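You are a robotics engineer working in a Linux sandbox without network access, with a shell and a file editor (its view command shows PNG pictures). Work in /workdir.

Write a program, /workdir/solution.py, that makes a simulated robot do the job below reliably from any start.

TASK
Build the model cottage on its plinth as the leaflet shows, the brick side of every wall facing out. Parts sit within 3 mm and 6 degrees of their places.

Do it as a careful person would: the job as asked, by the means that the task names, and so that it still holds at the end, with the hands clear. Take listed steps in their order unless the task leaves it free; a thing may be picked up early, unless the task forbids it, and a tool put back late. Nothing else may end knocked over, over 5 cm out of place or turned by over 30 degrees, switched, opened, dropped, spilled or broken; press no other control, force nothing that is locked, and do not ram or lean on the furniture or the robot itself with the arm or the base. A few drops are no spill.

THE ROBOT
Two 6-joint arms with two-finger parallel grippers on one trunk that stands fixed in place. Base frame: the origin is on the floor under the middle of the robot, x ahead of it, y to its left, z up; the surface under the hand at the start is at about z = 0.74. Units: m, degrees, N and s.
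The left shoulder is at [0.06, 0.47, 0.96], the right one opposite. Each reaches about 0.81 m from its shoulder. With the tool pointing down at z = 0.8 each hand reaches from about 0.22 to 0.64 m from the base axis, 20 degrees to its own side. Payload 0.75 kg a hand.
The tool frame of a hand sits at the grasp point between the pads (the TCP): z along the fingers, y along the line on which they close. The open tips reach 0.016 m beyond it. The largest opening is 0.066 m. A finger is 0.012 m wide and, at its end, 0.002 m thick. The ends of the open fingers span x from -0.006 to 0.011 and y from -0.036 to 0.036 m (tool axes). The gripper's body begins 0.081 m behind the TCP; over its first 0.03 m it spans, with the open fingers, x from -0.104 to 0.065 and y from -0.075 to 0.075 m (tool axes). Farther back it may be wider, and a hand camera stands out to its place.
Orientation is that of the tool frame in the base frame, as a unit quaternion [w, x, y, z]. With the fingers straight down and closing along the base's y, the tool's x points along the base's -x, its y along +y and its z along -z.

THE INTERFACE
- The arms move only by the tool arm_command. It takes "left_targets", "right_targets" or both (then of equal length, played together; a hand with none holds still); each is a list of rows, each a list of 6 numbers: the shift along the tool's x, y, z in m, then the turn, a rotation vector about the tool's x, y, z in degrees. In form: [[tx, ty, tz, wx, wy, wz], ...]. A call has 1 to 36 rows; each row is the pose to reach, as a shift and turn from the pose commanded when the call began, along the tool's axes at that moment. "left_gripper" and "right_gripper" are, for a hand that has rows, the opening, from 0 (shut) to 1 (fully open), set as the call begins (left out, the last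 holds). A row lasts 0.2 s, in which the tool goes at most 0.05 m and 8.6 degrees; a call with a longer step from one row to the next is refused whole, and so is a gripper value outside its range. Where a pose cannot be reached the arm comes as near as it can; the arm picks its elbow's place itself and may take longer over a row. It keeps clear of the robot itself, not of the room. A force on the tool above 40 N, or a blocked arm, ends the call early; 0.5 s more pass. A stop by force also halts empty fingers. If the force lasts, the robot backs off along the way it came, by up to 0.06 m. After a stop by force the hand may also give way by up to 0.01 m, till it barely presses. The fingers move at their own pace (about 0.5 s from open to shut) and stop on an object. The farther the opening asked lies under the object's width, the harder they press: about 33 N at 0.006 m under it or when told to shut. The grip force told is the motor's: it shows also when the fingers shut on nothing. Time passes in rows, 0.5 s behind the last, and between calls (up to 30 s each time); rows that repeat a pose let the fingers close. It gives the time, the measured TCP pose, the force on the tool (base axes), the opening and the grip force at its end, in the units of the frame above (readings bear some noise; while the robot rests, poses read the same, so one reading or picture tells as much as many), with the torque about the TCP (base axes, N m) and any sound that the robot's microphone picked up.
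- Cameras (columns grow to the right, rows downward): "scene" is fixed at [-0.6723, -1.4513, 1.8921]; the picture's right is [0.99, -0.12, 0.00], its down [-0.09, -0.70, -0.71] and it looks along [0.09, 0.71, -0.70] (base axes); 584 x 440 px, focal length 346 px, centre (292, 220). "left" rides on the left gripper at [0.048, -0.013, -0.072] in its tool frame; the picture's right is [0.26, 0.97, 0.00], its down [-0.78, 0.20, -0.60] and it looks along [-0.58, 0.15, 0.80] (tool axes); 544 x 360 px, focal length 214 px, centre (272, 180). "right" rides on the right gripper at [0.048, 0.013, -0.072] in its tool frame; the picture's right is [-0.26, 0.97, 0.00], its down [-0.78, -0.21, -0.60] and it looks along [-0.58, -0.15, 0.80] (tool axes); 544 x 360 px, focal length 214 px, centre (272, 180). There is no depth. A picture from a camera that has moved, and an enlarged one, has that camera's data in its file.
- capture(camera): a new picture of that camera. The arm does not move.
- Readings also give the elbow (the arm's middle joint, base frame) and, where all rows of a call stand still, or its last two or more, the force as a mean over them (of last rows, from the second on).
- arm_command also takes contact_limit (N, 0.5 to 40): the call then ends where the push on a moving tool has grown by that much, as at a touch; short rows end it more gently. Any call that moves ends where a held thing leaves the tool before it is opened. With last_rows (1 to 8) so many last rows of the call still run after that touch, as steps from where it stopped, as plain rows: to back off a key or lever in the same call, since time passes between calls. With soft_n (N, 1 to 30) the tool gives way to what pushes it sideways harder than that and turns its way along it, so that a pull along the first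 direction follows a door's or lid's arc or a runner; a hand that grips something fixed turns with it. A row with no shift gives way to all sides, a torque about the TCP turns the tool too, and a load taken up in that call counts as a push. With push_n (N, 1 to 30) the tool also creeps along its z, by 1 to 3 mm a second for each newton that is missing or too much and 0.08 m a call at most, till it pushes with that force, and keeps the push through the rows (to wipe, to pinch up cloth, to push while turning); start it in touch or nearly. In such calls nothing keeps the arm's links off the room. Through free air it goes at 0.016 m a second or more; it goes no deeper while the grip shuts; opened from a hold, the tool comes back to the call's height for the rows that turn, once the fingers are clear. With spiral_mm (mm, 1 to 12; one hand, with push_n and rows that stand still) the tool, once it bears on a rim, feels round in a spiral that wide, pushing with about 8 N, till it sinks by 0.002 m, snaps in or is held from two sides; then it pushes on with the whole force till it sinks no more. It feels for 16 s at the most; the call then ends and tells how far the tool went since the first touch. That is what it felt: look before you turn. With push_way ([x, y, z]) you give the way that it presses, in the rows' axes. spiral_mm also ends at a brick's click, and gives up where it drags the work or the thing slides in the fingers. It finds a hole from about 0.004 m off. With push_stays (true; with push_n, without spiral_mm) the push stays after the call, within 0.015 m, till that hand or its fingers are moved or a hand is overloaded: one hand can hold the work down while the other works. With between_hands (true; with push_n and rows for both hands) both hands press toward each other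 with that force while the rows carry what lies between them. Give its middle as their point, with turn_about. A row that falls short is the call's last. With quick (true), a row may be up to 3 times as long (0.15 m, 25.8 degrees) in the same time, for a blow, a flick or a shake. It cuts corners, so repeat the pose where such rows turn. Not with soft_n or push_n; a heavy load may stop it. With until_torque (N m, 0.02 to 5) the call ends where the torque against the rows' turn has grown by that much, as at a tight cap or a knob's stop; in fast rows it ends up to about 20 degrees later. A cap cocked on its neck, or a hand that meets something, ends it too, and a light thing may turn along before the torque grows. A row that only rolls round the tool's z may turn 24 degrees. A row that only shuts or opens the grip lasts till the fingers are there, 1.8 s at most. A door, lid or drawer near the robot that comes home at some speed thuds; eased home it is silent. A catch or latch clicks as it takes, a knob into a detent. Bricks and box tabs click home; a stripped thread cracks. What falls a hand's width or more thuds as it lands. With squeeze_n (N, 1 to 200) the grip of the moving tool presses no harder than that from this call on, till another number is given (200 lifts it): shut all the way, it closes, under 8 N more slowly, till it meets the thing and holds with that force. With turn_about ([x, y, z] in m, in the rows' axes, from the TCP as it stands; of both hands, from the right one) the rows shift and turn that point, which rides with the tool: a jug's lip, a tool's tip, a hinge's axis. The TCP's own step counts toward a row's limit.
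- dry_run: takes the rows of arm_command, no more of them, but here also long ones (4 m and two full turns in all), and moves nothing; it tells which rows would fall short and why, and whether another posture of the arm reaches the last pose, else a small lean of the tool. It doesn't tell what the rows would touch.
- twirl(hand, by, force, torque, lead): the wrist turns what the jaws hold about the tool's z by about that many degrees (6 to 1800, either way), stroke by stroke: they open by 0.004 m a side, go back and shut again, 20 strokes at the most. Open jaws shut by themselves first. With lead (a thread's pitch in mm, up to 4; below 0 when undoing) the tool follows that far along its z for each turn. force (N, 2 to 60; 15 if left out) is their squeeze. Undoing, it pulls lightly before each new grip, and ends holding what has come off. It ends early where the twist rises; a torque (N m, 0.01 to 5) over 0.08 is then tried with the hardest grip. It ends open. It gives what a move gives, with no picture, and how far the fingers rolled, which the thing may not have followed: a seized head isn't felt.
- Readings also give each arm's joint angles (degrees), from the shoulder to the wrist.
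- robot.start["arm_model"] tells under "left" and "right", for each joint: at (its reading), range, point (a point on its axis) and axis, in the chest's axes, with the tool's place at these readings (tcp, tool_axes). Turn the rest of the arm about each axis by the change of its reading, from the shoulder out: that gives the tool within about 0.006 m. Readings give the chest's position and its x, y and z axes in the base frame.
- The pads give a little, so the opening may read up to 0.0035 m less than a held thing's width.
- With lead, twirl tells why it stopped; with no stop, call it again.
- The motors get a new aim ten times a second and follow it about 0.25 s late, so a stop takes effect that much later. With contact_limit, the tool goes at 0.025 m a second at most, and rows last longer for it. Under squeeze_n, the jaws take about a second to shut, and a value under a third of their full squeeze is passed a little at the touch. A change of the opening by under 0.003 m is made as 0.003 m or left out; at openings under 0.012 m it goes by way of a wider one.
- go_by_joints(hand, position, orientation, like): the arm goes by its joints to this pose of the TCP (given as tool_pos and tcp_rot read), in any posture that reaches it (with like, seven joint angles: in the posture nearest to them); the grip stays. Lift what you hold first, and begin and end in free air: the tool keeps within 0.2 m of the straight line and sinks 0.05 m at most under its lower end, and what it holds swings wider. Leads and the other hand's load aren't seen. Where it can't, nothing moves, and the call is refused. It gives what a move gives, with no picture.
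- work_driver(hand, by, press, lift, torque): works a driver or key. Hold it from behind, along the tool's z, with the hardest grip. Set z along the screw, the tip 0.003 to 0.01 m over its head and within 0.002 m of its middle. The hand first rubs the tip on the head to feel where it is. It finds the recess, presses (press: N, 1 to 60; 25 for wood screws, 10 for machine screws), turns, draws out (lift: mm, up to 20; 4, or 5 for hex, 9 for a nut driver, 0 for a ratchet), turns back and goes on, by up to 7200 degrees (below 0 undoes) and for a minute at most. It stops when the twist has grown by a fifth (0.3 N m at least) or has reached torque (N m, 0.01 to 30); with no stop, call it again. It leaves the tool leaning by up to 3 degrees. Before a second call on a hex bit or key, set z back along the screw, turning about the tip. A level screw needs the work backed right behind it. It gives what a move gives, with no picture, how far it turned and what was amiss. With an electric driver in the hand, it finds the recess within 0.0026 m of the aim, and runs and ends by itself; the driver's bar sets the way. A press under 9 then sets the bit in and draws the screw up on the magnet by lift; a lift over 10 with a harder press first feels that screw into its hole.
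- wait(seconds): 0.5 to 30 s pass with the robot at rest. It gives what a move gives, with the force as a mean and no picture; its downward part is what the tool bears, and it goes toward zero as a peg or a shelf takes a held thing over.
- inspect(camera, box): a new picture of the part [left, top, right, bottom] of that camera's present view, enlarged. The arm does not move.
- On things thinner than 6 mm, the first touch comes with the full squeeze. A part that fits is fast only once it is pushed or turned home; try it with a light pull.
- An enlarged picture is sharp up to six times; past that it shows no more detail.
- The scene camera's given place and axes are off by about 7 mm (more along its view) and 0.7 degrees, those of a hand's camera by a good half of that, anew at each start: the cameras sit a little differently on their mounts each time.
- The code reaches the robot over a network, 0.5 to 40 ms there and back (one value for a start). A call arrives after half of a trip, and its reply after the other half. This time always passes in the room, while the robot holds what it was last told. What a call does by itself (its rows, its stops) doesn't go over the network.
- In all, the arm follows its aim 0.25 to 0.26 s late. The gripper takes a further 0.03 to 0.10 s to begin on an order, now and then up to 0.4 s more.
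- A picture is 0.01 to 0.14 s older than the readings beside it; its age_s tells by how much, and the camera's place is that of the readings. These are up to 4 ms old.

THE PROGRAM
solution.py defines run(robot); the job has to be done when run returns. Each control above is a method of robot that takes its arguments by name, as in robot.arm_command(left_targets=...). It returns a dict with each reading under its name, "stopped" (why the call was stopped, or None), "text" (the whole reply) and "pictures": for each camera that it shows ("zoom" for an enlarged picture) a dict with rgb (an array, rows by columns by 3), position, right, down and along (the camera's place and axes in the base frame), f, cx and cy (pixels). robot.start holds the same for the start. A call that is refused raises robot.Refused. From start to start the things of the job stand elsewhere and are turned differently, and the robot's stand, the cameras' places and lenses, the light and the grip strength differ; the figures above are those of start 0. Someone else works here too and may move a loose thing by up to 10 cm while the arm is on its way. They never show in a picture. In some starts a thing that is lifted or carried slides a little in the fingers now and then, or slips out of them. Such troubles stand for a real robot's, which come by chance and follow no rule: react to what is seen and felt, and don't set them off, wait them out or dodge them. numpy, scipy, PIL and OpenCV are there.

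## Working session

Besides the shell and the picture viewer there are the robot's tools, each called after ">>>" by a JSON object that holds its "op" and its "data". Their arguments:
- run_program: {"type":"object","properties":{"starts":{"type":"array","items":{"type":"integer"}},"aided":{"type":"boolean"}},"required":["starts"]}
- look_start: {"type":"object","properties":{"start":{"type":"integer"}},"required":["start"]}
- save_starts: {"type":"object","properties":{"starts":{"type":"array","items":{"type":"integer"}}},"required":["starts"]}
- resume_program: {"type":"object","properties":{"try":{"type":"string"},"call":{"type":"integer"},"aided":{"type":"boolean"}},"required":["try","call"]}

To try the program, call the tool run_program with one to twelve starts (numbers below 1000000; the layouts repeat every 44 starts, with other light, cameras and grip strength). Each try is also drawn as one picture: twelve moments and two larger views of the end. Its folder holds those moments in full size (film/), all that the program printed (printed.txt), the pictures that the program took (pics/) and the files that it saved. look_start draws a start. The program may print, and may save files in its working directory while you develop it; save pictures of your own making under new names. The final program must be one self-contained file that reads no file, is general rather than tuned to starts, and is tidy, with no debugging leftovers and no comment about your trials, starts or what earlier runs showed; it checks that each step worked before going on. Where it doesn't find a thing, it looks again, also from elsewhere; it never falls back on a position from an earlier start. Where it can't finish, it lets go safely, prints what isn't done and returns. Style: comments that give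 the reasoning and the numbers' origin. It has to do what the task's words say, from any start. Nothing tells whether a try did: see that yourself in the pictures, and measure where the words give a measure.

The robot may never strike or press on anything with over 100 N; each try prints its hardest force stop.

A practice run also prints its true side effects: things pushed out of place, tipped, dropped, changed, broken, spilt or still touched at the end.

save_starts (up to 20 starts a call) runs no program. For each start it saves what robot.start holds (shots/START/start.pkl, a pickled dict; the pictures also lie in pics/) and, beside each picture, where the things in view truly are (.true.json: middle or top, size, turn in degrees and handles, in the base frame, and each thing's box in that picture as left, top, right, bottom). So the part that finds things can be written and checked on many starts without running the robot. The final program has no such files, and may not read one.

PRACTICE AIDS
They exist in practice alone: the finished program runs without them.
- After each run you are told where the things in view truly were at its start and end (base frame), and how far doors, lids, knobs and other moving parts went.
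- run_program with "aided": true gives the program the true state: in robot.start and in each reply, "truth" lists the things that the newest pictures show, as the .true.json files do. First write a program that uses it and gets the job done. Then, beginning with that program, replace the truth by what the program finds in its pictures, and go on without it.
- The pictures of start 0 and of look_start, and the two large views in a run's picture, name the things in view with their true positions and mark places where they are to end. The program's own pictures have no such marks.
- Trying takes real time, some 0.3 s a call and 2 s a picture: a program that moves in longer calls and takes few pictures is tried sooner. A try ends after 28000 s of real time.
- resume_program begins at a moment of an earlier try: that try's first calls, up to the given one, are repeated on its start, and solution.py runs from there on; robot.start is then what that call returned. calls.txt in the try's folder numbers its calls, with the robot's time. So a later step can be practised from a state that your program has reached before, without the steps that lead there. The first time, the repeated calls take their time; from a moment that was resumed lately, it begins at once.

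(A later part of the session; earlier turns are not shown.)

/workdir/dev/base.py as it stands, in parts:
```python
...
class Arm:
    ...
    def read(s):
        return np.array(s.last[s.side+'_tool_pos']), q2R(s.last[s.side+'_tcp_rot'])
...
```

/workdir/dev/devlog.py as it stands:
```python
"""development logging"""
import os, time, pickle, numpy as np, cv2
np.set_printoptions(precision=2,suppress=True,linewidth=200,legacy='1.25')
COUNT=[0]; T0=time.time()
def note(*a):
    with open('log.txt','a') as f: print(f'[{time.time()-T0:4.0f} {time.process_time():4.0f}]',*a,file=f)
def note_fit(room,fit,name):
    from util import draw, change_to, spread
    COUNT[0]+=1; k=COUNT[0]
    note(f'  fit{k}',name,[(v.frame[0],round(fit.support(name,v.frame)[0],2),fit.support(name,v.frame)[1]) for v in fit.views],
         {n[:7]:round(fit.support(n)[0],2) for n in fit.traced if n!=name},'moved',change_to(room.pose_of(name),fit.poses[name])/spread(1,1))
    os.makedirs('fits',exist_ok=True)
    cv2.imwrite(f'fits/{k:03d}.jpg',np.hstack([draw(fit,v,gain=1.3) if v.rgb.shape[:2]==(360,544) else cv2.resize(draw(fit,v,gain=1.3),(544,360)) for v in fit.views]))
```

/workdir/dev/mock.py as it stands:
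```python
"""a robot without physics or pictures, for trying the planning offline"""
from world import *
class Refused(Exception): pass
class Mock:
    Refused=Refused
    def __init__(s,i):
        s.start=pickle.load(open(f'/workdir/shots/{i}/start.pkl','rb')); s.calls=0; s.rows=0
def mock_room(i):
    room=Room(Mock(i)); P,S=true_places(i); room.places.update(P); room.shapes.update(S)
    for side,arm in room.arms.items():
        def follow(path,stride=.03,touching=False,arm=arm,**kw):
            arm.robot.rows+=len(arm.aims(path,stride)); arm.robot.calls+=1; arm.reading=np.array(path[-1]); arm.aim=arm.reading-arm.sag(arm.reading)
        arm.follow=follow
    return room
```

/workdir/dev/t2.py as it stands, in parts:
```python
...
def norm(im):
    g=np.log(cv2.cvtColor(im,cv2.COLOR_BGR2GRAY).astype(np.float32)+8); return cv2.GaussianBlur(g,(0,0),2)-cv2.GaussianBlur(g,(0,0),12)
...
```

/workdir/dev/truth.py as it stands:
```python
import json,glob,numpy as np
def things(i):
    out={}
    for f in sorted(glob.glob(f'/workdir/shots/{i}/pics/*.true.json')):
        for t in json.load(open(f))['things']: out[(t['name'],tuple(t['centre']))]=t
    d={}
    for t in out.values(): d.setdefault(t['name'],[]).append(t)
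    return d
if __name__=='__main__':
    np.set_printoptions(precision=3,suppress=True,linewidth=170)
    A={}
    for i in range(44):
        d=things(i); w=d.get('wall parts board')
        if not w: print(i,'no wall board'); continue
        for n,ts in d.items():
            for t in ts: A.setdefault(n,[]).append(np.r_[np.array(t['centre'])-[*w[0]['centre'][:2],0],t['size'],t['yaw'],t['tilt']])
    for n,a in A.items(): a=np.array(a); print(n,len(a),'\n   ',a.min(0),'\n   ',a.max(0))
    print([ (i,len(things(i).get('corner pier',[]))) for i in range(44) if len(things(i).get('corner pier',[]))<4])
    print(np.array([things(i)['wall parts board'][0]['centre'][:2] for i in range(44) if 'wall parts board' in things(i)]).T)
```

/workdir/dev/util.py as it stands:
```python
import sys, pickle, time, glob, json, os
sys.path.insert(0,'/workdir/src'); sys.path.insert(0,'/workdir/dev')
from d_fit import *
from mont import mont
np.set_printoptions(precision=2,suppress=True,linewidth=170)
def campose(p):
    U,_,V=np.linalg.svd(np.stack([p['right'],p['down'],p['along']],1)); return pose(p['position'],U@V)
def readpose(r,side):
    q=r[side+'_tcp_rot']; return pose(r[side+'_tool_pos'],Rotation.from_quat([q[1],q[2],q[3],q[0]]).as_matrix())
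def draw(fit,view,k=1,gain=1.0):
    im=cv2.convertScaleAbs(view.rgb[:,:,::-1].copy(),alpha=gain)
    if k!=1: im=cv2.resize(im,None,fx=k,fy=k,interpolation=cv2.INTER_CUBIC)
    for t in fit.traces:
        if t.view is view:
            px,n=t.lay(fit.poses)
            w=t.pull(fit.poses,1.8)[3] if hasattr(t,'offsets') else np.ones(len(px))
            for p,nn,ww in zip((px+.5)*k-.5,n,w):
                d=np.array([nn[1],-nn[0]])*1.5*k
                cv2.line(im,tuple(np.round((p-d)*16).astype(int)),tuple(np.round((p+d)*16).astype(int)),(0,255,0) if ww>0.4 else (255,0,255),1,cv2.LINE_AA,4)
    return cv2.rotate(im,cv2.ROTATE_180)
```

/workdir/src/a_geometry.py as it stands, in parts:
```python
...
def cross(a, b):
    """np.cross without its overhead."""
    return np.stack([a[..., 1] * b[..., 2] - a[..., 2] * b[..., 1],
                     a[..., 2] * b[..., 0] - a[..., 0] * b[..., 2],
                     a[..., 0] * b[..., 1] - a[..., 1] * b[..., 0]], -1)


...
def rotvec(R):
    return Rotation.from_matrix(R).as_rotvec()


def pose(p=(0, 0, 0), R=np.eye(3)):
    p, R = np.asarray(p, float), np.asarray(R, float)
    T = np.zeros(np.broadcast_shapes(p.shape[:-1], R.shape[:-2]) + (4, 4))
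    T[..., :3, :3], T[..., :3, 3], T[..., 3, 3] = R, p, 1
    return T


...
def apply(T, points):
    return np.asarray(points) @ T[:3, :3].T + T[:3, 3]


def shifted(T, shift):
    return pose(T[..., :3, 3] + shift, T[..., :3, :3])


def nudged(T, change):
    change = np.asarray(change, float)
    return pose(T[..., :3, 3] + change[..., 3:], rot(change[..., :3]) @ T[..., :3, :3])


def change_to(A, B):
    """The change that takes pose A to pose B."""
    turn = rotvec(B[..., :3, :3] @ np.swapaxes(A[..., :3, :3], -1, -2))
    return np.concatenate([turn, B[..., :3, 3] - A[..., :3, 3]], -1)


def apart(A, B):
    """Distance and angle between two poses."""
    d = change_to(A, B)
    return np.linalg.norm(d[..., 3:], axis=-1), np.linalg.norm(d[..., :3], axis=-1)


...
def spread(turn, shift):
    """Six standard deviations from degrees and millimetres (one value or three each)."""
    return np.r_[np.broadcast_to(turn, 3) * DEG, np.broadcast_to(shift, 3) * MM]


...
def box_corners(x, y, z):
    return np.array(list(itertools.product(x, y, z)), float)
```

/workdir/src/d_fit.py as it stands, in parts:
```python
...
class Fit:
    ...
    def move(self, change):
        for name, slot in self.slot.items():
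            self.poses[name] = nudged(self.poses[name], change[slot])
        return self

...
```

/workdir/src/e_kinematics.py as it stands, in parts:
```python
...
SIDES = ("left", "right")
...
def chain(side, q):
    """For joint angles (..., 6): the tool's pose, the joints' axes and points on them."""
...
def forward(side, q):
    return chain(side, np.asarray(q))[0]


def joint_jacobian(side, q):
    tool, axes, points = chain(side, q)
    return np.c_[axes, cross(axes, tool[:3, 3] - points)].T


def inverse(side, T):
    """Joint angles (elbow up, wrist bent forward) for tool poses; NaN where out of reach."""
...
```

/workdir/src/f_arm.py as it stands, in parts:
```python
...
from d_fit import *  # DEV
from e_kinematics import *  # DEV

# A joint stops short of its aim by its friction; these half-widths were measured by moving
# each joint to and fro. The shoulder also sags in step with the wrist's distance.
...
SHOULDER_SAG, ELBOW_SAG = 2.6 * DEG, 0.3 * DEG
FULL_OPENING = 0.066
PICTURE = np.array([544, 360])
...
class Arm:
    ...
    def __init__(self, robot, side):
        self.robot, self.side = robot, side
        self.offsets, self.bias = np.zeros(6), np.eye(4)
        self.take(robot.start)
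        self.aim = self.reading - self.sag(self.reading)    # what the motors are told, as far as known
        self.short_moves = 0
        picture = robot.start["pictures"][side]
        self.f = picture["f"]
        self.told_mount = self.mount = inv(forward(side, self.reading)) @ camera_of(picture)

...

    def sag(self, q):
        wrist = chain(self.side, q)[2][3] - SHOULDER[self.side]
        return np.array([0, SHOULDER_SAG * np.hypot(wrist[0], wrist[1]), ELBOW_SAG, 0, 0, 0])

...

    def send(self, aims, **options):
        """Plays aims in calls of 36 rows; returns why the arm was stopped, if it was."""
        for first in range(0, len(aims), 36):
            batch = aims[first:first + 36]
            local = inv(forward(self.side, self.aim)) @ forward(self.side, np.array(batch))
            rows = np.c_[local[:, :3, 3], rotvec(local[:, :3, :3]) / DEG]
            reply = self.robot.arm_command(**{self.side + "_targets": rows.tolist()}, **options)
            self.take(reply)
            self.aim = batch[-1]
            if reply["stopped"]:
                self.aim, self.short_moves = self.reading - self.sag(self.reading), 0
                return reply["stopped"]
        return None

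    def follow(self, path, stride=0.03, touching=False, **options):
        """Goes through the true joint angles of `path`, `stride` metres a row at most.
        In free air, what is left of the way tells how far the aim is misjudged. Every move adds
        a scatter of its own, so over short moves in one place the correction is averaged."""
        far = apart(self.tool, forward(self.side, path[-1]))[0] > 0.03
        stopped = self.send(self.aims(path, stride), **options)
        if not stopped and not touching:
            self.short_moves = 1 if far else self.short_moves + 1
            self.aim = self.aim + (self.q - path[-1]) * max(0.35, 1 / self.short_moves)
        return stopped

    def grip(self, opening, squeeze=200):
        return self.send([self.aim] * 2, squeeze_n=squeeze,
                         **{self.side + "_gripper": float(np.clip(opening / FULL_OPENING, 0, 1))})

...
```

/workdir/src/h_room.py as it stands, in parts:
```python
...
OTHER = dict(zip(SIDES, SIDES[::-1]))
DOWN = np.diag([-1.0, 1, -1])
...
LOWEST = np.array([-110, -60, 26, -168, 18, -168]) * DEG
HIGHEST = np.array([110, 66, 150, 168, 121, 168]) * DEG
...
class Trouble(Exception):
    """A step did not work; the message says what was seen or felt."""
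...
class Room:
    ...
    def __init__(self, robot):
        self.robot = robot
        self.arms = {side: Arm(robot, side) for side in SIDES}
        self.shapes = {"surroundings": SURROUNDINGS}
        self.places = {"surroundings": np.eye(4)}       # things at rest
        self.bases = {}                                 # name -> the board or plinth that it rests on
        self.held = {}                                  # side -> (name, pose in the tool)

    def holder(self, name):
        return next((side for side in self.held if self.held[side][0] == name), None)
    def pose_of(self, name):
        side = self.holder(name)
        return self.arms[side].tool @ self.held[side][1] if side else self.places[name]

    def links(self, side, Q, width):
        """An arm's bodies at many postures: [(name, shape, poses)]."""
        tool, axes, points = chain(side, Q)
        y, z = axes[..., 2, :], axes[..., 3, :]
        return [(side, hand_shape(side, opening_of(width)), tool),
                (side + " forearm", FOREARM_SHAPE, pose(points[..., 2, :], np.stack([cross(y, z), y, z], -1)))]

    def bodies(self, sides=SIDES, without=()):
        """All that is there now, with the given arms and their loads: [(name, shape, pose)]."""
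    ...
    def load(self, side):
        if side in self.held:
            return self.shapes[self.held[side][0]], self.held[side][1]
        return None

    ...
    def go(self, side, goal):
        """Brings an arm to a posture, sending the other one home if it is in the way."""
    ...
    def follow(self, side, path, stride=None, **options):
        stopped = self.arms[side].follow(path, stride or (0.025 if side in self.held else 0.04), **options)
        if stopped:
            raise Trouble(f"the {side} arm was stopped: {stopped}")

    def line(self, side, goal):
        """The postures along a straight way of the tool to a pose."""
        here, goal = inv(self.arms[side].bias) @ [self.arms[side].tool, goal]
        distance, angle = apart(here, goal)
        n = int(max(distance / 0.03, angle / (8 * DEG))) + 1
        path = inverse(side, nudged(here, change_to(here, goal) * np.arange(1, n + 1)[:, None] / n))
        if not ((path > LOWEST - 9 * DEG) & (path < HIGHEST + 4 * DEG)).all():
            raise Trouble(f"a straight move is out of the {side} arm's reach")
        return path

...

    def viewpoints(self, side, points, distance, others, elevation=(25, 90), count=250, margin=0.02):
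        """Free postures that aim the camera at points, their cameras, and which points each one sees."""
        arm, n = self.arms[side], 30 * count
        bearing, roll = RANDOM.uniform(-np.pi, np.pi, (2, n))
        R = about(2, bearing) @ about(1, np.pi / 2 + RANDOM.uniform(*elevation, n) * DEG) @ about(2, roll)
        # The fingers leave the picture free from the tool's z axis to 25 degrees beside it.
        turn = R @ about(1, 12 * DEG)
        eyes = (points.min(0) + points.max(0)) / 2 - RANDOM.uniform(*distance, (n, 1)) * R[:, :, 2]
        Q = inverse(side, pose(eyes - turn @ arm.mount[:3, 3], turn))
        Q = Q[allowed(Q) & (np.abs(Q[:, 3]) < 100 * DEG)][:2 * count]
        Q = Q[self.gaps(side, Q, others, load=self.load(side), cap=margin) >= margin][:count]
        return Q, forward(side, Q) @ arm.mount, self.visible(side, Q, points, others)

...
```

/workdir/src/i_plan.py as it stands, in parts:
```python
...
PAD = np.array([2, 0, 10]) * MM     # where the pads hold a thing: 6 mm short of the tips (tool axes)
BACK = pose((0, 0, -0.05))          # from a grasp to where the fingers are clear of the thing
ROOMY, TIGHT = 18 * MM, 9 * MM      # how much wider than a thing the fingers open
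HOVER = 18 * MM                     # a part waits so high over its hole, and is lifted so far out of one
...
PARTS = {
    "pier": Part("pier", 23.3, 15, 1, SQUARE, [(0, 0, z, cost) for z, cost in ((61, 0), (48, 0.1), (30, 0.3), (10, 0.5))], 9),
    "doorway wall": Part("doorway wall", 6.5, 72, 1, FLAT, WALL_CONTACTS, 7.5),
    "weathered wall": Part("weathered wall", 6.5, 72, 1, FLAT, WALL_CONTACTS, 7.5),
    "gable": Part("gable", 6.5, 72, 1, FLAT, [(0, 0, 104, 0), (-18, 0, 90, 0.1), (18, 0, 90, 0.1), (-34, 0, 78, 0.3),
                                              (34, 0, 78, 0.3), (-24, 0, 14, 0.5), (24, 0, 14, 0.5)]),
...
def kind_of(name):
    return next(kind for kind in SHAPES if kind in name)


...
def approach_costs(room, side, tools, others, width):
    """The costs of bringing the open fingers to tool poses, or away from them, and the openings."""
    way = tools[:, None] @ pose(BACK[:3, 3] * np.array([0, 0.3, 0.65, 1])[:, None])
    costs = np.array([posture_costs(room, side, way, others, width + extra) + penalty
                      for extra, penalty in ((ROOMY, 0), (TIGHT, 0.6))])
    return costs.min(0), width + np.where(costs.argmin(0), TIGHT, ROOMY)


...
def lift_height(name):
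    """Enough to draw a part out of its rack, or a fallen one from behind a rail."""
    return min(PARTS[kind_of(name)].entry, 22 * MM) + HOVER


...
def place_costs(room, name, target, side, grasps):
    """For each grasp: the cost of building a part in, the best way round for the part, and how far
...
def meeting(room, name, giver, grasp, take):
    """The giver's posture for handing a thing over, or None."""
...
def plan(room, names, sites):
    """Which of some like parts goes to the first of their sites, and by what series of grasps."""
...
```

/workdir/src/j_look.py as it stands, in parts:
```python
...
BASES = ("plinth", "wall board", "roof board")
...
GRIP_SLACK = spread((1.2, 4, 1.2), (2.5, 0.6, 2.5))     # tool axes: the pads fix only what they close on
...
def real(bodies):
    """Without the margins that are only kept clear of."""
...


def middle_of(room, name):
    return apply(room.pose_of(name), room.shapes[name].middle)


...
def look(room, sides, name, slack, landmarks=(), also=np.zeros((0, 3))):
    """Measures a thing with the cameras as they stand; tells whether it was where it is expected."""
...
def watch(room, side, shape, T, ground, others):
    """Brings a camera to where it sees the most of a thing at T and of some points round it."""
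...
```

```bash
cd /workdir/dev; cat > t31.py <<'EOF'
from world import *
np.set_printoptions(precision=2,suppress=True,linewidth=200)
data=[]
for st in (0,13):
  L=pickle.load(open(f'../runs/022_start{st}/motor.pkl','rb'))
  for S in SIDES:
    l=[x for x in L if x[0]==S]; rows=[]
    for p,x in zip(l,l[1:]):
        if x[1] in 'ab': rows.append((x[2][-1],x[3],np.sign(x[2][-1]-p[2][-1])))
    data.append((S,*(np.array([r[k] for r in rows]) for k in range(3)),forward(S,l[0][3]),l[0][3]))
def loads(S,Q,w):
    tool,axes,pts=chain(S,Q)
    mom=lambda p,n:-cross(axes,p[...,None,:]-pts)[...,2]*(np.arange(6)<n)
    hand=tool[...,:3,3]+tool[...,:3,:3]@np.array([w[2],0,-0.1])
    return w[0]*mom(pts[...,2,:],2)+w[1]*mom(pts[...,3,:],3)+mom(hand,6)
def model(x):
    out=[]
    for i,(S,A,Q,sg,T0,q0) in enumerate(data):
        D=nudged(T0,x[6*i:6*i+6]*spread(1,1))@inv(T0); aim=inverse(S,D@forward(S,A)); y=x[24:]
        tau=loads(S,Q,(y[0],y[1],y[2])); c=tau*np.r_[0,y[3:8]]; F=y[8:14]+abs(tau)*np.r_[0,y[14],y[15],0,0,0]
        out.append((Q-aim)/DEG-(c-F*sg))
    return np.array(out)
x0=np.r_[np.zeros(24),0.5,0.3,0,2,1,2,2,0,FRICTION/DEG,0,0]
s=np.r_[np.tile([2,2,2,15,15,15],4),.3,.3,.03,np.full(13,3)]
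for fix in (0,1):
    if fix: x0[24:27]=0.5,0,0; s[24:27]=1e-4; x0[-1]=0;s[-1]=1e-4;x0[31]=0;s[31]=1e-4
    x=least_squares(lambda x:np.r_[model(x).ravel()/.12,(x-x0)/s],x0,loss='soft_l1').x
    print(x[:24].reshape(4,6),x[24:]); print(model(x).std(1))
    for i,(S,A,Q,sg,T0,q0) in enumerate(data):
        D=nudged(T0,x[6*i:6*i+6]*spread(1,1)); print(' q-aim at start',(q0-inverse(S,D))/DEG,'sag',loads(S,q0,x[24:27])*np.r_[0,x[27:32]],'cmd rot',rotvec(D[:3,:3]@DOWN.T)/DEG,D[:3,3]*1000)
        e=model(x)[i]; c=np.array([joint_jacobian(S,q)@v for q,v in zip(Q,e)])*DEG/spread(1,1); print('   cart',c.std(0))
EOF
python t31.py
```

```text
[[-1.   -0.85  0.05  0.61 -0.55  9.35]
 [ 0.89 -0.76 -0.02 -0.29 -0.24  7.86]
 [-0.65 -0.8   0.07 -0.44  0.36  6.22]
 [ 1.   -0.88  0.03 -0.15 -0.09  9.95]] [-0.21 -5.   -0.02 -0.69 -0.34  4.16  2.8   0.69  0.14  0.49  0.85  0.18  0.3   0.18  0.37 -0.28]
[[0.09 0.15 0.24 0.19 0.16 0.21]
 [0.11 0.16 0.16 0.12 0.15 0.18]
 [0.09 0.2  0.28 0.11 0.18 0.19]
 [0.12 0.14 0.18 0.14 0.17 0.18]]
 q-aim at start [ 0.01  1.    0.24 -0.08  0.07  0.07] sag [ 0.    1.32  0.4  -0.07  0.03  0.  ] cmd rot [-0.37 -0.43 -0.07] [340.64  97.88 988.96]
   cart [0.14 0.18 0.12 0.5  0.53 0.96]
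 q-aim at start [-0.02  0.9   0.26  0.02  0.01 -0.04] sag [ 0.    1.16  0.4   0.06  0.03 -0.  ] cmd rot [ 0.42 -0.39  0.11] [ 320.26 -150.46 1047.45]
   cart [0.14 0.15 0.12 0.43 0.51 0.94]
 q-aim at start [ 0.01  0.71  0.28 -0.02  0.04  0.08] sag [ 0.    1.07  0.4  -0.05  0.04  0.  ] cmd rot [-0.14 -0.35 -0.06] [ 352.47  225.55 1085.82]
   cart [0.14 0.13 0.13 0.66 0.77 1.12]
 q-aim at start [-0.05  1.05  0.25  0.11  0.02 -0.02] sag [ 0.    1.33  0.4   0.06  0.03 -0.  ] cmd rot [ 0.37 -0.26  0.15] [ 341.08  -93.25 1024.47]
   cart [0.13 0.14 0.12 0.47 0.6  1.1 ]
[[-1.   -0.82  0.05  0.47 -0.57  9.3 ]
 [ 0.88 -0.72 -0.01 -0.42 -0.3   7.73]
 [-0.64 -0.75  0.07 -0.56  0.38  6.12]
 [ 1.01 -0.87  0.03 -0.3  -0.14 10.03]] [ 0.5   0.   -0.    2.46  1.19  3.87  2.51  0.    0.14  0.56  0.52  0.18  0.3   0.18  1.14  0.  ]
[[0.09 0.14 0.24 0.2  0.17 0.21]
 [0.11 0.13 0.17 0.13 0.15 0.18]
 [0.09 0.17 0.28 0.12 0.18 0.19]
 [0.12 0.12 0.19 0.15 0.16 0.18]]
 q-aim at start [ 0.02  1.    0.23 -0.05  0.06  0.08] sag [ 0.    1.36  0.35 -0.   -0.    0.  ] cmd rot [-0.38 -0.39 -0.06] [340.51  97.86 988.91]
   cart [0.15 0.18 0.12 0.52 0.52 0.78]
 q-aim at start [-0.02  0.91  0.23  0.01  0.   -0.03] sag [-0.    1.16  0.35  0.   -0.   -0.  ] cmd rot [ 0.41 -0.35  0.12] [ 320.13 -150.52 1047.32]
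   cart [0.12 0.13 0.11 0.38 0.47 0.51]
 q-aim at start [0.01 0.71 0.27 0.01 0.01 0.08] sag [ 0.    1.05  0.35 -0.   -0.    0.  ] cmd rot [-0.14 -0.31 -0.06] [ 352.34  225.56 1085.72]
   cart [0.13 0.14 0.13 0.63 0.78 0.9 ]
 q-aim at start [-0.06  1.08  0.22  0.09  0.03 -0.03] sag [-0.    1.37  0.35 -0.   -0.   -0.  ] cmd rot [ 0.38 -0.25  0.15] [ 340.93  -93.31 1024.55]
   cart [0.12 0.12 0.11 0.45 0.59 0.79]
```

```bash
cd /workdir/src; python - <<'EOF'
s=open('f_arm.py').read()
a=s.index('# A joint stops short'); b=s.index('FULL_OPENING')
s=s[:a]+'''# A joint sags in step with the lever of the weight that it bears (per metre), and stops short of its
# aim by its friction, which at the shoulder also grows with that lever. The figures come from moving
# the joints to and fro all over the reach; they leave a scatter of 0.5 mm a move.
SAG = np.array([0, 2.46, 1.19, 3.87, 2.51, 0]) * DEG
FRICTION = np.array([0.14, 0.56, 0.52, 0.18, 0.30, 0.18]) * DEG
LOAD_FRICTION = np.array([0, 1.14, 0, 0, 0, 0]) * DEG
'''+s[b:]
s=s.replace('''        self.aim = self.reading - self.sag(self.reading)    # what the motors are told, as far as known
        self.short_moves = 0
''','''        self.guess_aim()
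''')
a=s.index('    def sag(self'); b=s.index('    def send(')
s=s[:a]+'''    def play(self, q):
        """The joints' sag and friction in a posture."""
        tool, axes, points = chain(self.side, q)
        levers = cross(apply(tool, (0, 0, -0.1)) - points, axes)[:, 2]       # of the hand,
        levers[1] += 0.5 * cross(points[2] - points[1], axes[1])[2]         # and of the elbow at half its weight
        return SAG * levers, FRICTION + LOAD_FRICTION * np.abs(levers)

    def guess_aim(self):
        """Rows count from the motors' aim, which is not told: not at the start, nor after a stop."""
        self.aim, self.free_moves = self.reading - self.play(self.reading)[0], 0

    def aims(self, path, stride):
        """Aims that take the joints through `path`, each leading by its friction the way it turns."""
        here, aims = self.reading, [self.aim]
        for goal in np.asarray(path) - self.offsets:
            way = goal - here
            lead = np.sign(way) * (np.abs(way) > 0.05 * DEG)
            distance, angle = apart(*(forward(self.side, here + way * np.arange(k, k + 8)[:, None] / 8)
                                      for k in (0, 1)))
            rows = 8 * max(distance.max() / stride, angle.max() / min(7.5 * DEG, 200 * DEG * stride))
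            for share in np.linspace(0, 1, int(rows) + 2):      # the first only takes up the friction
                sag, friction = self.play(here + share * way)
                aim = here + share * way - sag + lead * friction
                if np.abs(aim - aims[-1]).max() > 1e-5:
                    aims.append(aim)
            here = goal
        return aims[1:] or aims

'''+s[b:]
s=s.replace('''                self.aim, self.short_moves = self.reading - self.sag(self.reading), 0
''','''                self.guess_aim()
''')
a=s.index('        """Goes through the true'); b=s.index('    def grip(')
s=s[:a]+'''        """Goes through the true joint angles of `path`, `stride` metres a row at most. In free air,
        what the turning joints leave undone tells how far the aim is misjudged; that is averaged."""
        turning = np.ptp([self.q, *path], axis=0) > 0.2 * DEG
        stopped = self.send(self.aims(path, stride), **options)
        note_move(self, path, touching, stopped)  # DEV
        if not stopped and not touching:
            self.free_moves += 1
            self.aim = self.aim + turning * (self.q - path[-1]) * max(0.3, 1 / self.free_moves)
        return stopped

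'''+s[b:]
s=s.replace('from e_kinematics import *  # DEV','from e_kinematics import *  # DEV\nfrom devlog import *  # DEV')
open('f_arm.py','w').write(s)

s=open('h_room.py').read()
a=s.index('    def line(self'); b=s.index('    def viewpoints(')
s=s[:a]+'''    def line(self, side, goals):
        """The postures along straight ways of the tool from pose to pose."""
        corners, way = inv(self.arms[side].bias) @ [self.arms[side].tool, *goals], []
        for a, b in zip(corners, corners[1:]):
            distance, angle = apart(a, b)
            n = int(max(distance / 0.03, angle / (8 * DEG))) + 1
            way.extend(nudged(a, change_to(a, b) * np.arange(1, n + 1)[:, None] / n))
        path = inverse(side, np.array(way))
        if not ((path > LOWEST - 9 * DEG) & (path < HIGHEST + 4 * DEG)).all():
            raise Trouble(f"a straight move is out of the {side} arm's reach")
        return path

    def slide(self, side, *goals, stride=0.012, touching=False):
        self.follow(side, self.line(side, goals), stride, touching=touching)

    def feel(self, side, *goals, stride=0.005):
        """A slow straight move that may end on something. Friction alone changes the force reading by up to 15 N."""
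        stopped = self.arms[side].follow(self.line(side, goals), stride, touching=True, contact_limit=20)
        self.check_load(side)
        return stopped

    def check_load(self, side):
        """The pads give, so the opening reads up to 3.5 mm less than the width of what is held."""
        if side in self.held:
            name, width = self.held[side][0], self.arms[side].width
            if not -3.6 * MM < width - self.widths[side] < 1.5 * MM:
                raise Trouble(f"the {side} hand's opening reads {width / MM:.1f} mm, which is not the {name}")

'''+s[b:]
s=s.replace('''        self.held = {}                                  # side -> (name, pose in the tool)
''','''        self.held = {}                                  # side -> (name, pose in the tool)
        self.widths = {}                                # side -> the width of that between the pads
''')
s=s.replace('''(0.025 if side in self.held else 0.04), **options)
''','''(0.025 if side in self.held else 0.04), **options)
        self.check_load(side)
''')
open('h_room.py','w').write(s)
EOF
cat >> ../dev/devlog.py <<'EOF'
def note_move(arm,path,touching,stopped):
    from util import change_to, spread
    from e_kinematics import forward
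    with open('moves.txt','a') as f:
        print(f'[{time.time()-T0:4.0f}]',arm.side[0],len(path),'T' if touching else '-',change_to(forward(arm.side,path[-1]),forward(arm.side,arm.q))/spread(1,1),arm.force,round(arm.width*1000,1),stopped or '',file=f)
EOF
cat > l_build.py <<'EOF'
from j_look import *  # DEV

# ----------------------------------------------------------------------------
# Taking, handing over and building in
# ----------------------------------------------------------------------------


def neighbours(room, name, within=0.1, count=3):
    """The nearest things at rest and the board under them, as landmarks."""
    away = {other: np.linalg.norm(middle_of(room, other) - middle_of(room, name))
            for other, _, _ in real(room.bodies((), [name, *BASES]))}
    near = [other for other in sorted(away, key=away.get)[:count] if away[other] < within]
    return near + list({room.bases[n] for n in near + [name] if n in room.bases})


def close_on(room, side, name, grasp, sides, slack, landmarks=()):
    """From before a thing: measures it, goes to it and shuts the fingers."""
    arm = room.arms[side]
    for _ in range(3):
        if not look(room, sides, name, slack, landmarks):
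            raise Trouble(f"the {name} is not where it was")
        tool = room.pose_of(name) @ grasp
        distance, angle = apart(arm.tool, tool @ BACK)
        if distance < 9 * MM and angle < 5 * DEG:
            break
        room.slide(side, tool @ BACK)
    room.slide(side, tool @ pose(0.55 * BACK[:3, 3]))
    room.feel(side, tool, stride=0.008)
    if 1.5 * MM < apart(arm.tool, tool)[0] < 4 * MM:
        room.feel(side, tool)
    note("close", name, change_to(tool, arm.tool) / spread(1, 1), arm.force)  # DEV
    if apart(arm.tool, tool)[0] > 4 * MM:
        raise Trouble(f"the {side} hand met something on its way to the {name}")
    arm.grip(0)
    room.held[side], room.widths[side] = (name, inv(grasp)), PARTS[kind_of(name)].width
    room.check_load(side)


def pick(room, name, side, grasp):
    arm, part = room.arms[side], PARTS[kind_of(name)]
    tool = room.places[name] @ grasp
    arm.grip(approach_costs(room, side, tool[None], room.bodies((), [name]), part.width)[1][0])
    room.go(side, inverse(side, tool @ BACK))
    close_on(room, side, name, grasp, [side], spread(2, 2), neighbours(room, name))
    room.places.pop(name)
    room.bases.pop(name, None)
    if room.feel(side, shifted(arm.tool, EZ * lift_height(name))):
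        raise Trouble(f"the {name} is caught")
    note("lifted", name, arm.width, arm.force)  # DEV


def hand_over(room, name, giver, take):
    taker, part = OTHER[giver], PARTS[kind_of(name)]
    grasp = inv(room.held[giver][1])
    posture = meeting(room, name, giver, grasp, take)
    if posture is None:
        raise Trouble(f"the hands cannot meet with the {name}")
    room.go(giver, posture)
    room.arms[taker].grip(part.width + TIGHT + 3 * MM)
    room.go(taker, inverse(taker, room.pose_of(name) @ take @ BACK))
    close_on(room, taker, name, take, SIDES, GRIP_SLACK)
    note("both hold", room.arms[giver].force, room.arms[taker].force)  # DEV
    room.arms[giver].grip(part.width + TIGHT + 3 * MM)
    del room.held[giver]
    room.slide(giver, room.arms[giver].tool @ BACK)
    room.check_load(taker)


def miss(part, T, target):
    """How far the lower end of a part at T lies beside the way into its place, and its angle to it."""
    low = part.shape.bounds.corners[part.shape.bounds.corners[:, 2] < part.shape.middle[2]]
    return np.linalg.norm((apply(T, low) - apply(target, low))[:, :2], axis=1).max(), apart(T, target)[1]


def insert(room, name, side, site):
    """Builds in the part that a hand holds, while the other hand's camera watches."""
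    arm, part, watcher = room.arms[side], PARTS[kind_of(name)], OTHER[side]

    def placing():
        grasp = inv(room.held[side][1])
        cost, turn, short = (x[0] for x in place_costs(room, name, room.places["plinth"] @ site, side, grasp[None]))
        return grasp, cost, turn, short

    grasp, _, turn, short = placing()
    site = site @ turn

    def target(height=0.0):
        return shifted(room.places["plinth"] @ site, EZ * height)

    def tool(height):
        return target(height) @ inv(room.held[side][1])

    room.go(side, inverse(side, tool(part.entry + HOVER)))
    way = np.array([tool(part.entry + HOVER), tool(part.entry), tool(short), tool(short) @ BACK])
    others = room.bodies(()) + [body for q in inverse(side, way) for body in room.links(side, q, part.width + ROOMY)]
    ground = apply(room.places["plinth"], np.clip(site[:3, 3] + RANDOM.normal(size=(30, 3)) * 0.04,
                                                  (-0.1, -0.08, 0.002), (0.1, 0.08, 0.002)))
    watch(room, watcher, part.shape, target(part.entry), ground, others)
    near = [n for n, base in room.bases.items() if base == "plinth"]
    landmarks = ["plinth"] + sorted(near, key=lambda n: np.linalg.norm(room.places[n][:3, 3] - target()[:3, 3]))[:3]
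    around = apply(target(), box_corners((-0.035, 0.035), (-0.035, 0.035), (-site[2, 3] * (site[2, 3] < 0.1),)))

    over = part.entry + 5 * MM
    for attempt in range(8):
        if not look(room, SIDES, name, GRIP_SLACK, landmarks, around):
            raise Trouble(f"the {name} is not seen in the hand")
        beside, angle = miss(part, room.pose_of(name), target())
        note("hover", name, round(beside / MM, 2), round(angle / DEG, 2), change_to(target(over), room.pose_of(name)) / spread(1, 1))  # DEV
        if attempt == 0 or beside > 3 * MM or angle > 2.5 * DEG:
            room.slide(side, tool(max(over + 3 * MM, room.pose_of(name)[2, 3] - target()[2, 3] - 5 * MM)), tool(over))
            continue
        # The arm is soft: aiming 7 mm into a rim presses with 20 N at most, and shows as a shortfall.
        inside = tool(part.entry - 7 * MM)
        room.feel(side, tool(over - 2 * MM), inside, stride=0.003)
        note("entry", change_to(inside, arm.tool) / spread(1, 1), arm.force)  # DEV
        if arm.tool[2, 3] - inside[2, 3] < 3 * MM:
            break
        room.slide(side, tool(over + 3 * MM), tool(over))
    else:
        raise Trouble(f"the {name} does not go into its place")
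    grasp, cost, _, short = placing()
    room.feel(side, tool(short - 0.5 * MM))
    note("seat", cost, short, change_to(tool(short), arm.tool) / spread(1, 1), arm.force)  # DEV
    arm.grip(approach_costs(room, side, arm.tool[None], room.bodies((), [name]), part.width)[1][0])
    del room.held[side]
    room.places[name], room.bases[name] = target(), "plinth"
    room.slide(side, arm.tool @ BACK)
    seen = look(room, SIDES, name, spread(2, 1.5), landmarks, around)
    note("built", name, seen, change_to(target(), room.places[name]) / spread(1, 1))  # DEV


def build(room, names, sites):
    name, series = plan(room, names, sites)
    note("plan", name, [(s, (apply(g, PAD) / MM).round(), g[:3, 2]) for s, g in series])  # DEV
    pick(room, name, *series[0])
    for (giver, _), (_, take) in zip(series, series[1:]):
        hand_over(room, name, giver, take)
    insert(room, name, series[-1][0], sites[0])
    return name
EOF
cd ..; cp dev/sol_build_dev.py solution.py; sed -i 's/arm.aim=arm.reading-arm.sag(arm.reading)/arm.guess_aim()/' dev/mock.py; cd dev; python -c "from l_build import *" 2>&1 | tail -1; python -c "from world import *; from l_build import *"
```

```text
ModuleNotFoundError: No module named 'l_build'
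```

>>> {"op": "run_program", "data": {"starts": [0,13,30,23], "aided": true}}

```text
start 0: the program crashed; ended at 252 s after 133 calls; force stops 0; side effects: cot pier1 is still touched; picture: runs/023_start0/film.png
truly, at the start (base frame, m): cottage plinth middle [0.441, -0.041, 0.753], turned -81.0 degrees; corner pier middle [0.471, 0.263, 0.791], turned -162.0 degrees; corner pier middle [0.374, 0.15, 0.794], turned -90.0 degrees; corner pier middle [0.446, 0.15, 0.794], turned -90.0 degrees; corner pier middle [0.573, 0.206, 0.783], turned 35.0 degrees; doorway wall middle [0.295, 0.283, 0.786], turned -90.0 degrees; weathered wall middle [0.36, 0.283, 0.786], turned -90.0 degrees; gable wall middle [0.435, 0.283, 0.81], turned -90.0 degrees; gable wall middle [0.51, 0.283, 0.81], turned -90.0 degrees; model door middle [0.316, -0.219, 0.79], turned -91.0 degrees; chimney stack middle [0.312, -0.388, 0.839], turned -91.0 degrees; model lamp post middle [0.314, -0.284, 0.799], turned -91.0 degrees; slate roof middle [0.459, -0.286, 0.784], turned -91.0 degrees; chimney pot middle [0.385, -0.405, 0.76], turned -91.0 degrees; wall parts board middle [0.41, 0.235, 0.755], turned -90.0 degrees; roof parts board middle [0.399, -0.305, 0.753], turned -91.0 degrees
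truly, at the end (base frame, m): cottage plinth middle [0.441, -0.041, 0.753], turned -81.0 degrees; corner pier middle [0.471, 0.263, 0.791], turned -162.0 degrees; corner pier middle [0.514, -0.097, 0.815], turned 99.0 degrees; corner pier middle [0.446, 0.15, 0.794], turned -90.0 degrees; corner pier middle [0.573, 0.206, 0.783], turned 35.0 degrees; doorway wall middle [0.295, 0.283, 0.786], turned -90.0 degrees; weathered wall middle [0.36, 0.283, 0.786], turned -90.0 degrees; gable wall middle [0.435, 0.283, 0.81], turned -90.0 degrees; gable wall middle [0.51, 0.283, 0.81], turned -90.0 degrees; model door middle [0.419, -0.022, 0.79], turned -80.0 degrees; chimney stack middle [0.464, -0.067, 0.84], turned 10.0 degrees; model lamp post middle [0.314, -0.284, 0.799], turned -91.0 degrees; slate roof middle [0.459, -0.286, 0.784], turned -91.0 degrees; cottage leaflet middle [0.708, -0.086, 0.873], turned -95.0 degrees; roof parts board middle [0.399, -0.305, 0.753], turned -91.0 degrees; wall parts board middle [0.41, 0.235, 0.755], turned -90.0 degrees
Traceback (most recent call last):
  File "solution.py", line 36, in run
    names.remove(build(room,names,sites)); sites.pop(0)
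                 ~~~~~^^^^^^^^^^^^^^^^^^
  File "/workdir/src/l_build.py", line 138, in build
    insert(room, name, series[-1][0], sites[0])
    ~~~~~~^^^^^^^^^^^^^^^^^^^^^^^^^^^^^^^^^^^^^
  File "/workdir/src/l_build.py", line 120, in insert
    raise Trouble(f"the {name} does not go into its place")
h_room.Trouble: the pier 1 does not go into its place

start 13: the program crashed; ended at 329 s after 174 calls; force stops 0; side effects: cot pier1 is still touched; picture: runs/023_start13/film.png
truly, at the start (base frame, m): cottage plinth middle [0.405, 0.081, 0.753], turned -93.0 degrees; corner pier middle [0.302, 0.25, 0.794], turned -90.0 degrees; corner pier middle [0.374, 0.25, 0.794], turned -90.0 degrees; corner pier middle [0.446, 0.25, 0.794], turned -90.0 degrees; corner pier middle [0.574, 0.22, 0.783], turned 52.0 degrees; doorway wall middle [0.295, 0.383, 0.786], turned -90.0 degrees; weathered wall middle [0.36, 0.383, 0.786], turned -90.0 degrees; gable wall middle [0.435, 0.383, 0.81], turned -90.0 degrees; gable wall middle [0.51, 0.383, 0.81], turned -90.0 degrees; model door middle [0.34, -0.117, 0.79], turned -97.0 degrees; chimney stack middle [0.319, -0.285, 0.839], turned -97.0 degrees; model lamp post middle [0.332, -0.181, 0.799], turned -97.0 degrees; slate roof middle [0.476, -0.199, 0.784], turned -97.0 degrees; chimney pot middle [0.389, -0.309, 0.76], turned -97.0 degrees; roof parts board middle [0.414, -0.212, 0.753], turned -97.0 degrees; wall parts board middle [0.41, 0.335, 0.755], turned -90.0 degrees
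truly, at the end (base frame, m): cottage plinth middle [0.405, 0.081, 0.753], turned -93.0 degrees; corner pier middle [0.465, 0.013, 0.795], turned 87.0 degrees; corner pier middle [0.473, 0.144, 0.816], turned 177.0 degrees; corner pier middle [0.446, 0.25, 0.794], turned -90.0 degrees; corner pier middle [0.574, 0.22, 0.783], turned 52.0 degrees; doorway wall middle [0.295, 0.383, 0.786], turned -90.0 degrees; weathered wall middle [0.36, 0.383, 0.786], turned -90.0 degrees; gable wall middle [0.435, 0.383, 0.81], turned -90.0 degrees; gable wall middle [0.51, 0.383, 0.81], turned -90.0 degrees; model door middle [0.388, 0.104, 0.79], turned -93.0 degrees; chimney stack middle [0.422, 0.05, 0.84], turned 89.0 degrees; slate roof middle [0.476, -0.199, 0.784], turned -97.0 degrees; wall parts board middle [0.41, 0.335, 0.755], turned -90.0 degrees; cottage leaflet middle [0.706, 0.104, 0.873], turned -90.0 degrees; roof parts board middle [0.414, -0.212, 0.753], turned -97.0 degrees
Traceback (most recent call last):
  File "solution.py", line 36, in run
    names.remove(build(room,names,sites)); sites.pop(0)
                 ~~~~~^^^^^^^^^^^^^^^^^^
  File "/workdir/src/l_build.py", line 138, in build
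    insert(room, name, series[-1][0], sites[0])
    ~~~~~~^^^^^^^^^^^^^^^^^^^^^^^^^^^^^^^^^^^^^
  File "/workdir/src/l_build.py", line 120, in insert
    raise Trouble(f"the {name} does not go into its place")
h_room.Trouble: the pier 2 does not go into its place

start 30: the program crashed; ended at 234 s after 120 calls; force stops 0; side effects: cot pier0 is still touched; picture: runs/023_start30/film.png
truly, at the start (base frame, m): cottage plinth middle [0.428, 0.009, 0.753], turned -82.0 degrees; corner pier middle [0.301, 0.205, 0.794], turned -90.0 degrees; corner pier middle [0.373, 0.205, 0.794], turned -90.0 degrees; corner pier middle [0.445, 0.205, 0.794], turned -90.0 degrees; corner pier middle [0.576, 0.199, 0.783], turned 176.0 degrees; doorway wall middle [0.294, 0.338, 0.786], turned -90.0 degrees; weathered wall middle [0.359, 0.338, 0.786], turned -90.0 degrees; gable wall middle [0.434, 0.338, 0.81], turned -90.0 degrees; gable wall middle [0.509, 0.337, 0.81], turned -90.0 degrees; model door middle [0.332, -0.167, 0.79], turned -93.0 degrees; chimney stack middle [0.324, -0.337, 0.839], turned -93.0 degrees; model lamp post middle [0.329, -0.232, 0.799], turned -93.0 degrees; slate roof middle [0.474, -0.239, 0.784], turned -93.0 degrees; chimney pot middle [0.396, -0.356, 0.76], turned -93.0 degrees; wall parts board middle [0.409, 0.29, 0.755], turned -90.0 degrees; roof parts board middle [0.413, -0.256, 0.753], turned -93.0 degrees
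truly, at the end (base frame, m): cottage plinth middle [0.428, 0.009, 0.753], turned -82.0 degrees; corner pier middle [0.372, 0.047, 1.146], turned 152.0 degrees; corner pier middle [0.373, 0.205, 0.794], turned -90.0 degrees; corner pier middle [0.445, 0.205, 0.794], turned -90.0 degrees; corner pier middle [0.576, 0.199, 0.783], turned 176.0 degrees; doorway wall middle [0.294, 0.338, 0.786], turned -90.0 degrees; weathered wall middle [0.359, 0.338, 0.786], turned -90.0 degrees; gable wall middle [0.434, 0.338, 0.81], turned -90.0 degrees; gable wall middle [0.509, 0.337, 0.81], turned -90.0 degrees; model door middle [0.407, 0.028, 0.79], turned -82.0 degrees; chimney stack middle [0.45, -0.018, 0.84], turned 10.0 degrees; slate roof middle [0.474, -0.239, 0.784], turned -93.0 degrees; cottage leaflet middle [0.705, 0.015, 0.873], turned -90.0 degrees
Traceback (most recent call last):
  File "solution.py", line 36, in run
    names.remove(build(room,names,sites)); sites.pop(0)
                 ~~~~~^^^^^^^^^^^^^^^^^^
  File "/workdir/src/l_build.py", line 137, in build
    hand_over(room, name, giver, take)
    ~~~~~~~~~^^^^^^^^^^^^^^^^^^^^^^^^^
  File "/workdir/src/l_build.py", line 61, in hand_over
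    close_on(room, taker, name, take, SIDES, GRIP_SLACK)
    ~~~~~~~~^^^^^^^^^^^^^^^^^^^^^^^^^^^^^^^^^^^^^^^^^^^^
  File "/workdir/src/l_build.py", line 33, in close_on
    raise Trouble(f"the {side} hand met something on its way to the {name}")
h_room.Trouble: the right hand met something on its way to the pier 1

start 23: the program crashed; ended at 144 s after 76 calls; force stops 0; side effects: cot door is still touched; cot door does not stay where it was left; picture: runs/023_start23/film.png
truly, at the start (base frame, m): cottage plinth middle [0.463, -0.042, 0.753], turned -85.0 degrees; corner pier middle [0.54, 0.181, 0.791], turned 45.0 degrees; corner pier middle [0.416, 0.144, 0.794], turned -92.0 degrees; corner pier middle [0.488, 0.142, 0.794], turned -92.0 degrees; corner pier middle [0.658, 0.215, 0.783], turned 39.0 degrees; doorway wall middle [0.341, 0.279, 0.786], turned -92.0 degrees; weathered wall middle [0.406, 0.277, 0.786], turned -92.0 degrees; gable wall middle [0.481, 0.275, 0.81], turned -92.0 degrees; gable wall middle [0.556, 0.273, 0.81], turned -92.0 degrees; model door middle [0.364, -0.223, 0.79], turned -87.0 degrees; chimney stack middle [0.371, -0.393, 0.839], turned -87.0 degrees; model lamp post middle [0.367, -0.288, 0.799], turned -87.0 degrees; slate roof middle [0.512, -0.282, 0.784], turned -87.0 degrees; chimney pot middle [0.445, -0.405, 0.76], turned -87.0 degrees; roof parts board middle [0.453, -0.304, 0.753], turned -87.0 degrees; wall parts board middle [0.454, 0.228, 0.755], turned -92.0 degrees
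truly, at the end (base frame, m): cottage plinth middle [0.462, -0.043, 0.753], turned -85.0 degrees; corner pier middle [0.54, 0.181, 0.791], turned 45.0 degrees; corner pier middle [0.416, 0.144, 0.794], turned -92.0 degrees; corner pier middle [0.488, 0.142, 0.794], turned -92.0 degrees; corner pier middle [0.658, 0.215, 0.783], turned 39.0 degrees; doorway wall middle [0.341, 0.279, 0.786], turned -92.0 degrees; weathered wall middle [0.406, 0.277, 0.786], turned -92.0 degrees; gable wall middle [0.481, 0.275, 0.81], turned -92.0 degrees; gable wall middle [0.556, 0.273, 0.81], turned -92.0 degrees; model door middle [0.443, -0.022, 0.806], turned -83.0 degrees; chimney stack middle [0.371, -0.393, 0.839], turned -87.0 degrees; model lamp post middle [0.367, -0.288, 0.799], turned -87.0 degrees; slate roof middle [0.512, -0.282, 0.784], turned -87.0 degrees; wall parts board middle [0.454, 0.228, 0.755], turned -92.0 degrees; cottage leaflet middle [0.752, -0.06, 0.873], turned -96.0 degrees; roof parts board middle [0.453, -0.304, 0.753], turned -87.0 degrees
Traceback (most recent call last):
  File "solution.py", line 36, in run
    names.remove(build(room,names,sites)); sites.pop(0)
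                 ~~~~~^^^^^^^^^^^^^^^^^^
  File "/workdir/src/l_build.py", line 138, in build
    insert(room, name, series[-1][0], sites[0])
    ~~~~~~^^^^^^^^^^^^^^^^^^^^^^^^^^^^^^^^^^^^^
  File "/workdir/src/l_build.py", line 120, in insert
    raise Trouble(f"the {name} does not go into its place")
h_room.Trouble: the door does not go into its place
```

```bash
cd /workdir/runs; grep -v "  fit" 023_start23/log.txt | cut -c1-170; tail -22 023_start23/moves.txt | cut -c1-200; echo; grep -v "  fit" 023_start0/log.txt | tail -16 | cut -c1-170; tail -6 023_start30/moves.txt
```

```text
[  86   11] calib [0.9 0.8 0.9 0.8 0.5 1.1 1.  1.1 0.8 0.7 0.8 0.8 1.  0.8 0.5 0.7]
[  86   11] plinth off [ 0.    0.   -0.85  2.51 -1.42  0.  ]
[  86   12] plan door [('right', array([ 0.,  0., 47.]), array([-0.13,  0.  , -0.99]))]
[  94   12] close door [ 0.06  0.08  0.02 -0.06 -0.37 -0.55] [ 0.9 -0.2  2.1]
[  97   12] lifted door 0.0037 [-0.9 -1.  -3.6]
[ 110   13] hover door 3.37 2.18 [-0.48  0.16 -2.12 -1.2  -2.63 17.35]
[ 114   14] hover door 0.97 0.74 [ 0.66 -0.29 -0.16 -0.63  0.62 -1.31]
[ 116   14] entry [ 0.14 -0.01 -0.2   0.64  0.25  5.94] [-1.7 -2.   8.8]
[ 120   14] hover door 1.56 1.18 [-1.01  0.47 -0.37 -0.26 -1.3  -6.7 ]
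[ 124   14] entry [ 0.3  -0.02 -0.04  0.59  1.18  5.49] [ 3.7  0.8 13.6]
[ 127   15] hover door 1.58 0.38 [-0.08  0.32 -0.19  0.24 -1.54  1.05]
[ 130   15] entry [ 0.3  -0.2   0.06  0.41  0.79  5.97] [-0.6 -0.2  7.8]
[ 134   15] hover door 3.99 0.72 [-0.67 -0.23 -0.11 -1.84 -3.42 -2.68]
[ 137   16] hover door 2.28 0.57 [-0.08  0.2   0.53 -1.29 -1.7  -1.53]
[ 139   16] entry [ 0.21 -0.09  0.05  0.58  1.12  6.32] [-1.4 -1.5  6.2]
[ 142   16] hover door 1.79 0.54 [-0.42  0.33  0.05 -0.42 -1.65 -4.29]
[ 148   16] entry [ 0.39 -0.29 -0.04  0.85  1.87  6.37] [ 0.3 -0.5  8.6]
[ 151   17] hover door 2.11 0.62 [-0.62  0.   -0.06  1.49 -1.37  0.8 ]
[ 157   17] entry [ 0.29 -0.2  -0.11  0.06  0.55  6.04] [ 0.5 -1.4  5.3]
[  79] r 1 - [ 0.04 -0.25  0.34 -0.01 -0.03  1.56] [3.8 1.3 0. ] 66.0 
[  86] r 1 - [ 0.01  0.1  -0.24 -0.26  1.29  1.38] [ 0.4  0.6 -4.5] 66.0 
[  90] r 1 - [-0.26  0.25  0.37 -1.38 -0.93 -0.63] [0.6 1.2 2.8] 23.0 
[  92] r 1 - [-0.06  0.36  0.18 -1.34  0.32 -1.88] [0.6 1.6 2.4] 23.0 
[  94] r 1 T [ 0.06  0.08  0.02 -0.05 -0.37 -0.55] [ 0.9 -0.2  2.1] 23.0 
[  97] r 1 T [-0.05 -0.09  0.1   0.37 -0.86  0.58] [-0.9 -1.  -3.6] 3.7 
[ 101] r 1 - [ 0.    0.12 -0.06 -1.27 -2.68 -0.51] [-7.2 -7.8 -0.5] 3.7 
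[ 108] l 1 - [ 0.31 -0.18 -0.17 -1.13  0.32  0.27] [-7.5  4.2  1. ] 66.0 
[ 112] r 2 - [ 0.29 -0.19 -0.05 -0.52  0.96 -0.92] [1.  2.1 1.7] 3.7 
[ 116] r 2 T [ 0.14 -0.01 -0.2   0.61  0.28  5.94] [-1.7 -2.   8.8] 3.7 
[ 118] r 2 - [-0.26  0.23  0.07  0.    0.13 -6.42] [6.1 7.6 8.2] 3.7 
[ 124] r 2 T [ 0.3  -0.02 -0.04  0.56  1.2   5.49] [ 3.7  0.8 13.6] 3.9 
[ 126] r 2 - [-0.14  0.    0.01 -0.02 -0.45  0.79] [0.7 0.7 1.2] 3.7 
[ 130] r 2 T [ 0.3  -0.2   0.07  0.37  0.82  5.97] [-0.6 -0.2  7.8] 3.9 
[ 132] r 2 - [-0.38  0.14  0.12 -1.75 -1.65 -2.22] [-6.  -5.5 -0.3] 3.7 
[ 135] r 2 - [-0.35  0.2   0.41 -1.17 -0.44 -1.47] [-3.6 -2.3  1.5] 3.7 
[ 139] r 2 T [ 0.21 -0.09  0.05  0.55  1.15  6.32] [-1.4 -1.5  6.2] 3.7 
[ 141] r 2 - [-0.29  0.02  0.24 -0.17 -0.36 -3.67] [4.1 3.5 1. ] 3.7 
[ 148] r 2 T [ 0.39 -0.29 -0.04  0.81  1.9   6.36] [ 0.3 -0.5  8.6] 3.9 
[ 149] r 2 - [ 0.11 -0.27  0.    1.1  -0.43  0.76] [ 0.1 -0.5  1.1] 3.7 
[ 157] r 2 T [ 0.29 -0.2  -0.11  0.01  0.57  6.04] [ 0.5 -1.4  5.3] 3.7 
[ 159] r 2 - [ 0.28 -0.42 -0.03  0.56  0.5   1.85] [1.6 2.5 1.7] 3.7 

[ 231   21] both hold [ 0.8 -1.1 -2.3] [-4.2 -3.9  0.4]
[ 255   23] hover pier 1 3.62 1.39 [-0.02  0.57  1.26 -3.14 -0.66 10.36]
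[ 259   24] hover pier 1 0.82 0.35 [ 0.2  -0.11  0.27 -0.11 -0.8   0.79]
[ 262   24] entry [ 0.56 -0.15  0.09  1.17  1.6   4.59] [-9.1 -2.9  6.1]
[ 265   25] hover pier 1 1.85 0.32 [-0.22 -0.23 -0.06  0.74 -1.6  -4.82]
[ 271   25] entry [ 0.41 -0.46 -0.25  1.91  0.73  5.23] [-6.9 -3.6  6. ]
[ 275   26] hover pier 1 2.14 0.29 [-0.01  0.05 -0.29 -0.08 -2.07 -1.24]
[ 278   26] entry [ 0.25 -0.02 -0.02  1.19  1.38  5.08] [-4.8 -1.4  3.7]
[ 281   27] hover pier 1 1.78 0.73 [ 0.43 -0.49 -0.34  1.12 -1.25 -1.33]
[ 285   27] entry [ 0.46  0.01 -0.25 -0.02  1.44  4.87] [-6.  -2.   4.4]
[ 288   28] hover pier 1 2.53 0.28 [-0.09  0.04 -0.26 -0.09 -2.45 -1.05]
[ 291   28] entry [ 0.39 -0.16 -0.01  0.51  1.2   4.87] [-4.4 -1.4  4.6]
[ 295   29] hover pier 1 1.83 0.29 [ 0.26  0.06 -0.11  0.21 -1.86 -0.5 ]
[ 299   29] entry [0.2  0.14 0.14 0.42 0.86 4.74] [-5.8 -2.6  4.4]
[ 303   30] hover pier 1 1.63 0.16 [ 0.15  0.05  0.03 -1.04 -1.28 -1.24]
[ 307   30] entry [ 0.41 -0.03 -0.12  0.38  0.75  5.27] [-6.5 -1.6  3.8]
[ 243] r 2 - [ 0.19 -0.28  0.02  0.56  0.58  1.27] [4.6 4.9 3. ] 35.2 
[ 247] l 1 - [-0.11 -0.41 -0.   -0.75 -0.71  1.23] [-3.2  1.4 -0.7] 23.2 
[ 252] r 1 - [-0.15 -0.14  0.17  1.05  0.26 -1.9 ] [-3.3 -6.4 -3.7] 35.2 
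[ 255] r 1 - [-0.1   0.31 -0.45 -0.9  -0.04 -1.29] [-3.4 -4.9 -2.9] 35.2 
[ 257] r 1 T [ 0.2   0.33  0.04 -0.84  1.27  1.22] [-2.  -4.1 -1.4] 35.2 
[ 258] r 1 T [ 0.37 -0.21  0.13 -1.27  0.46  4.  ] [4.7 6.  2.8] 35.2 
```

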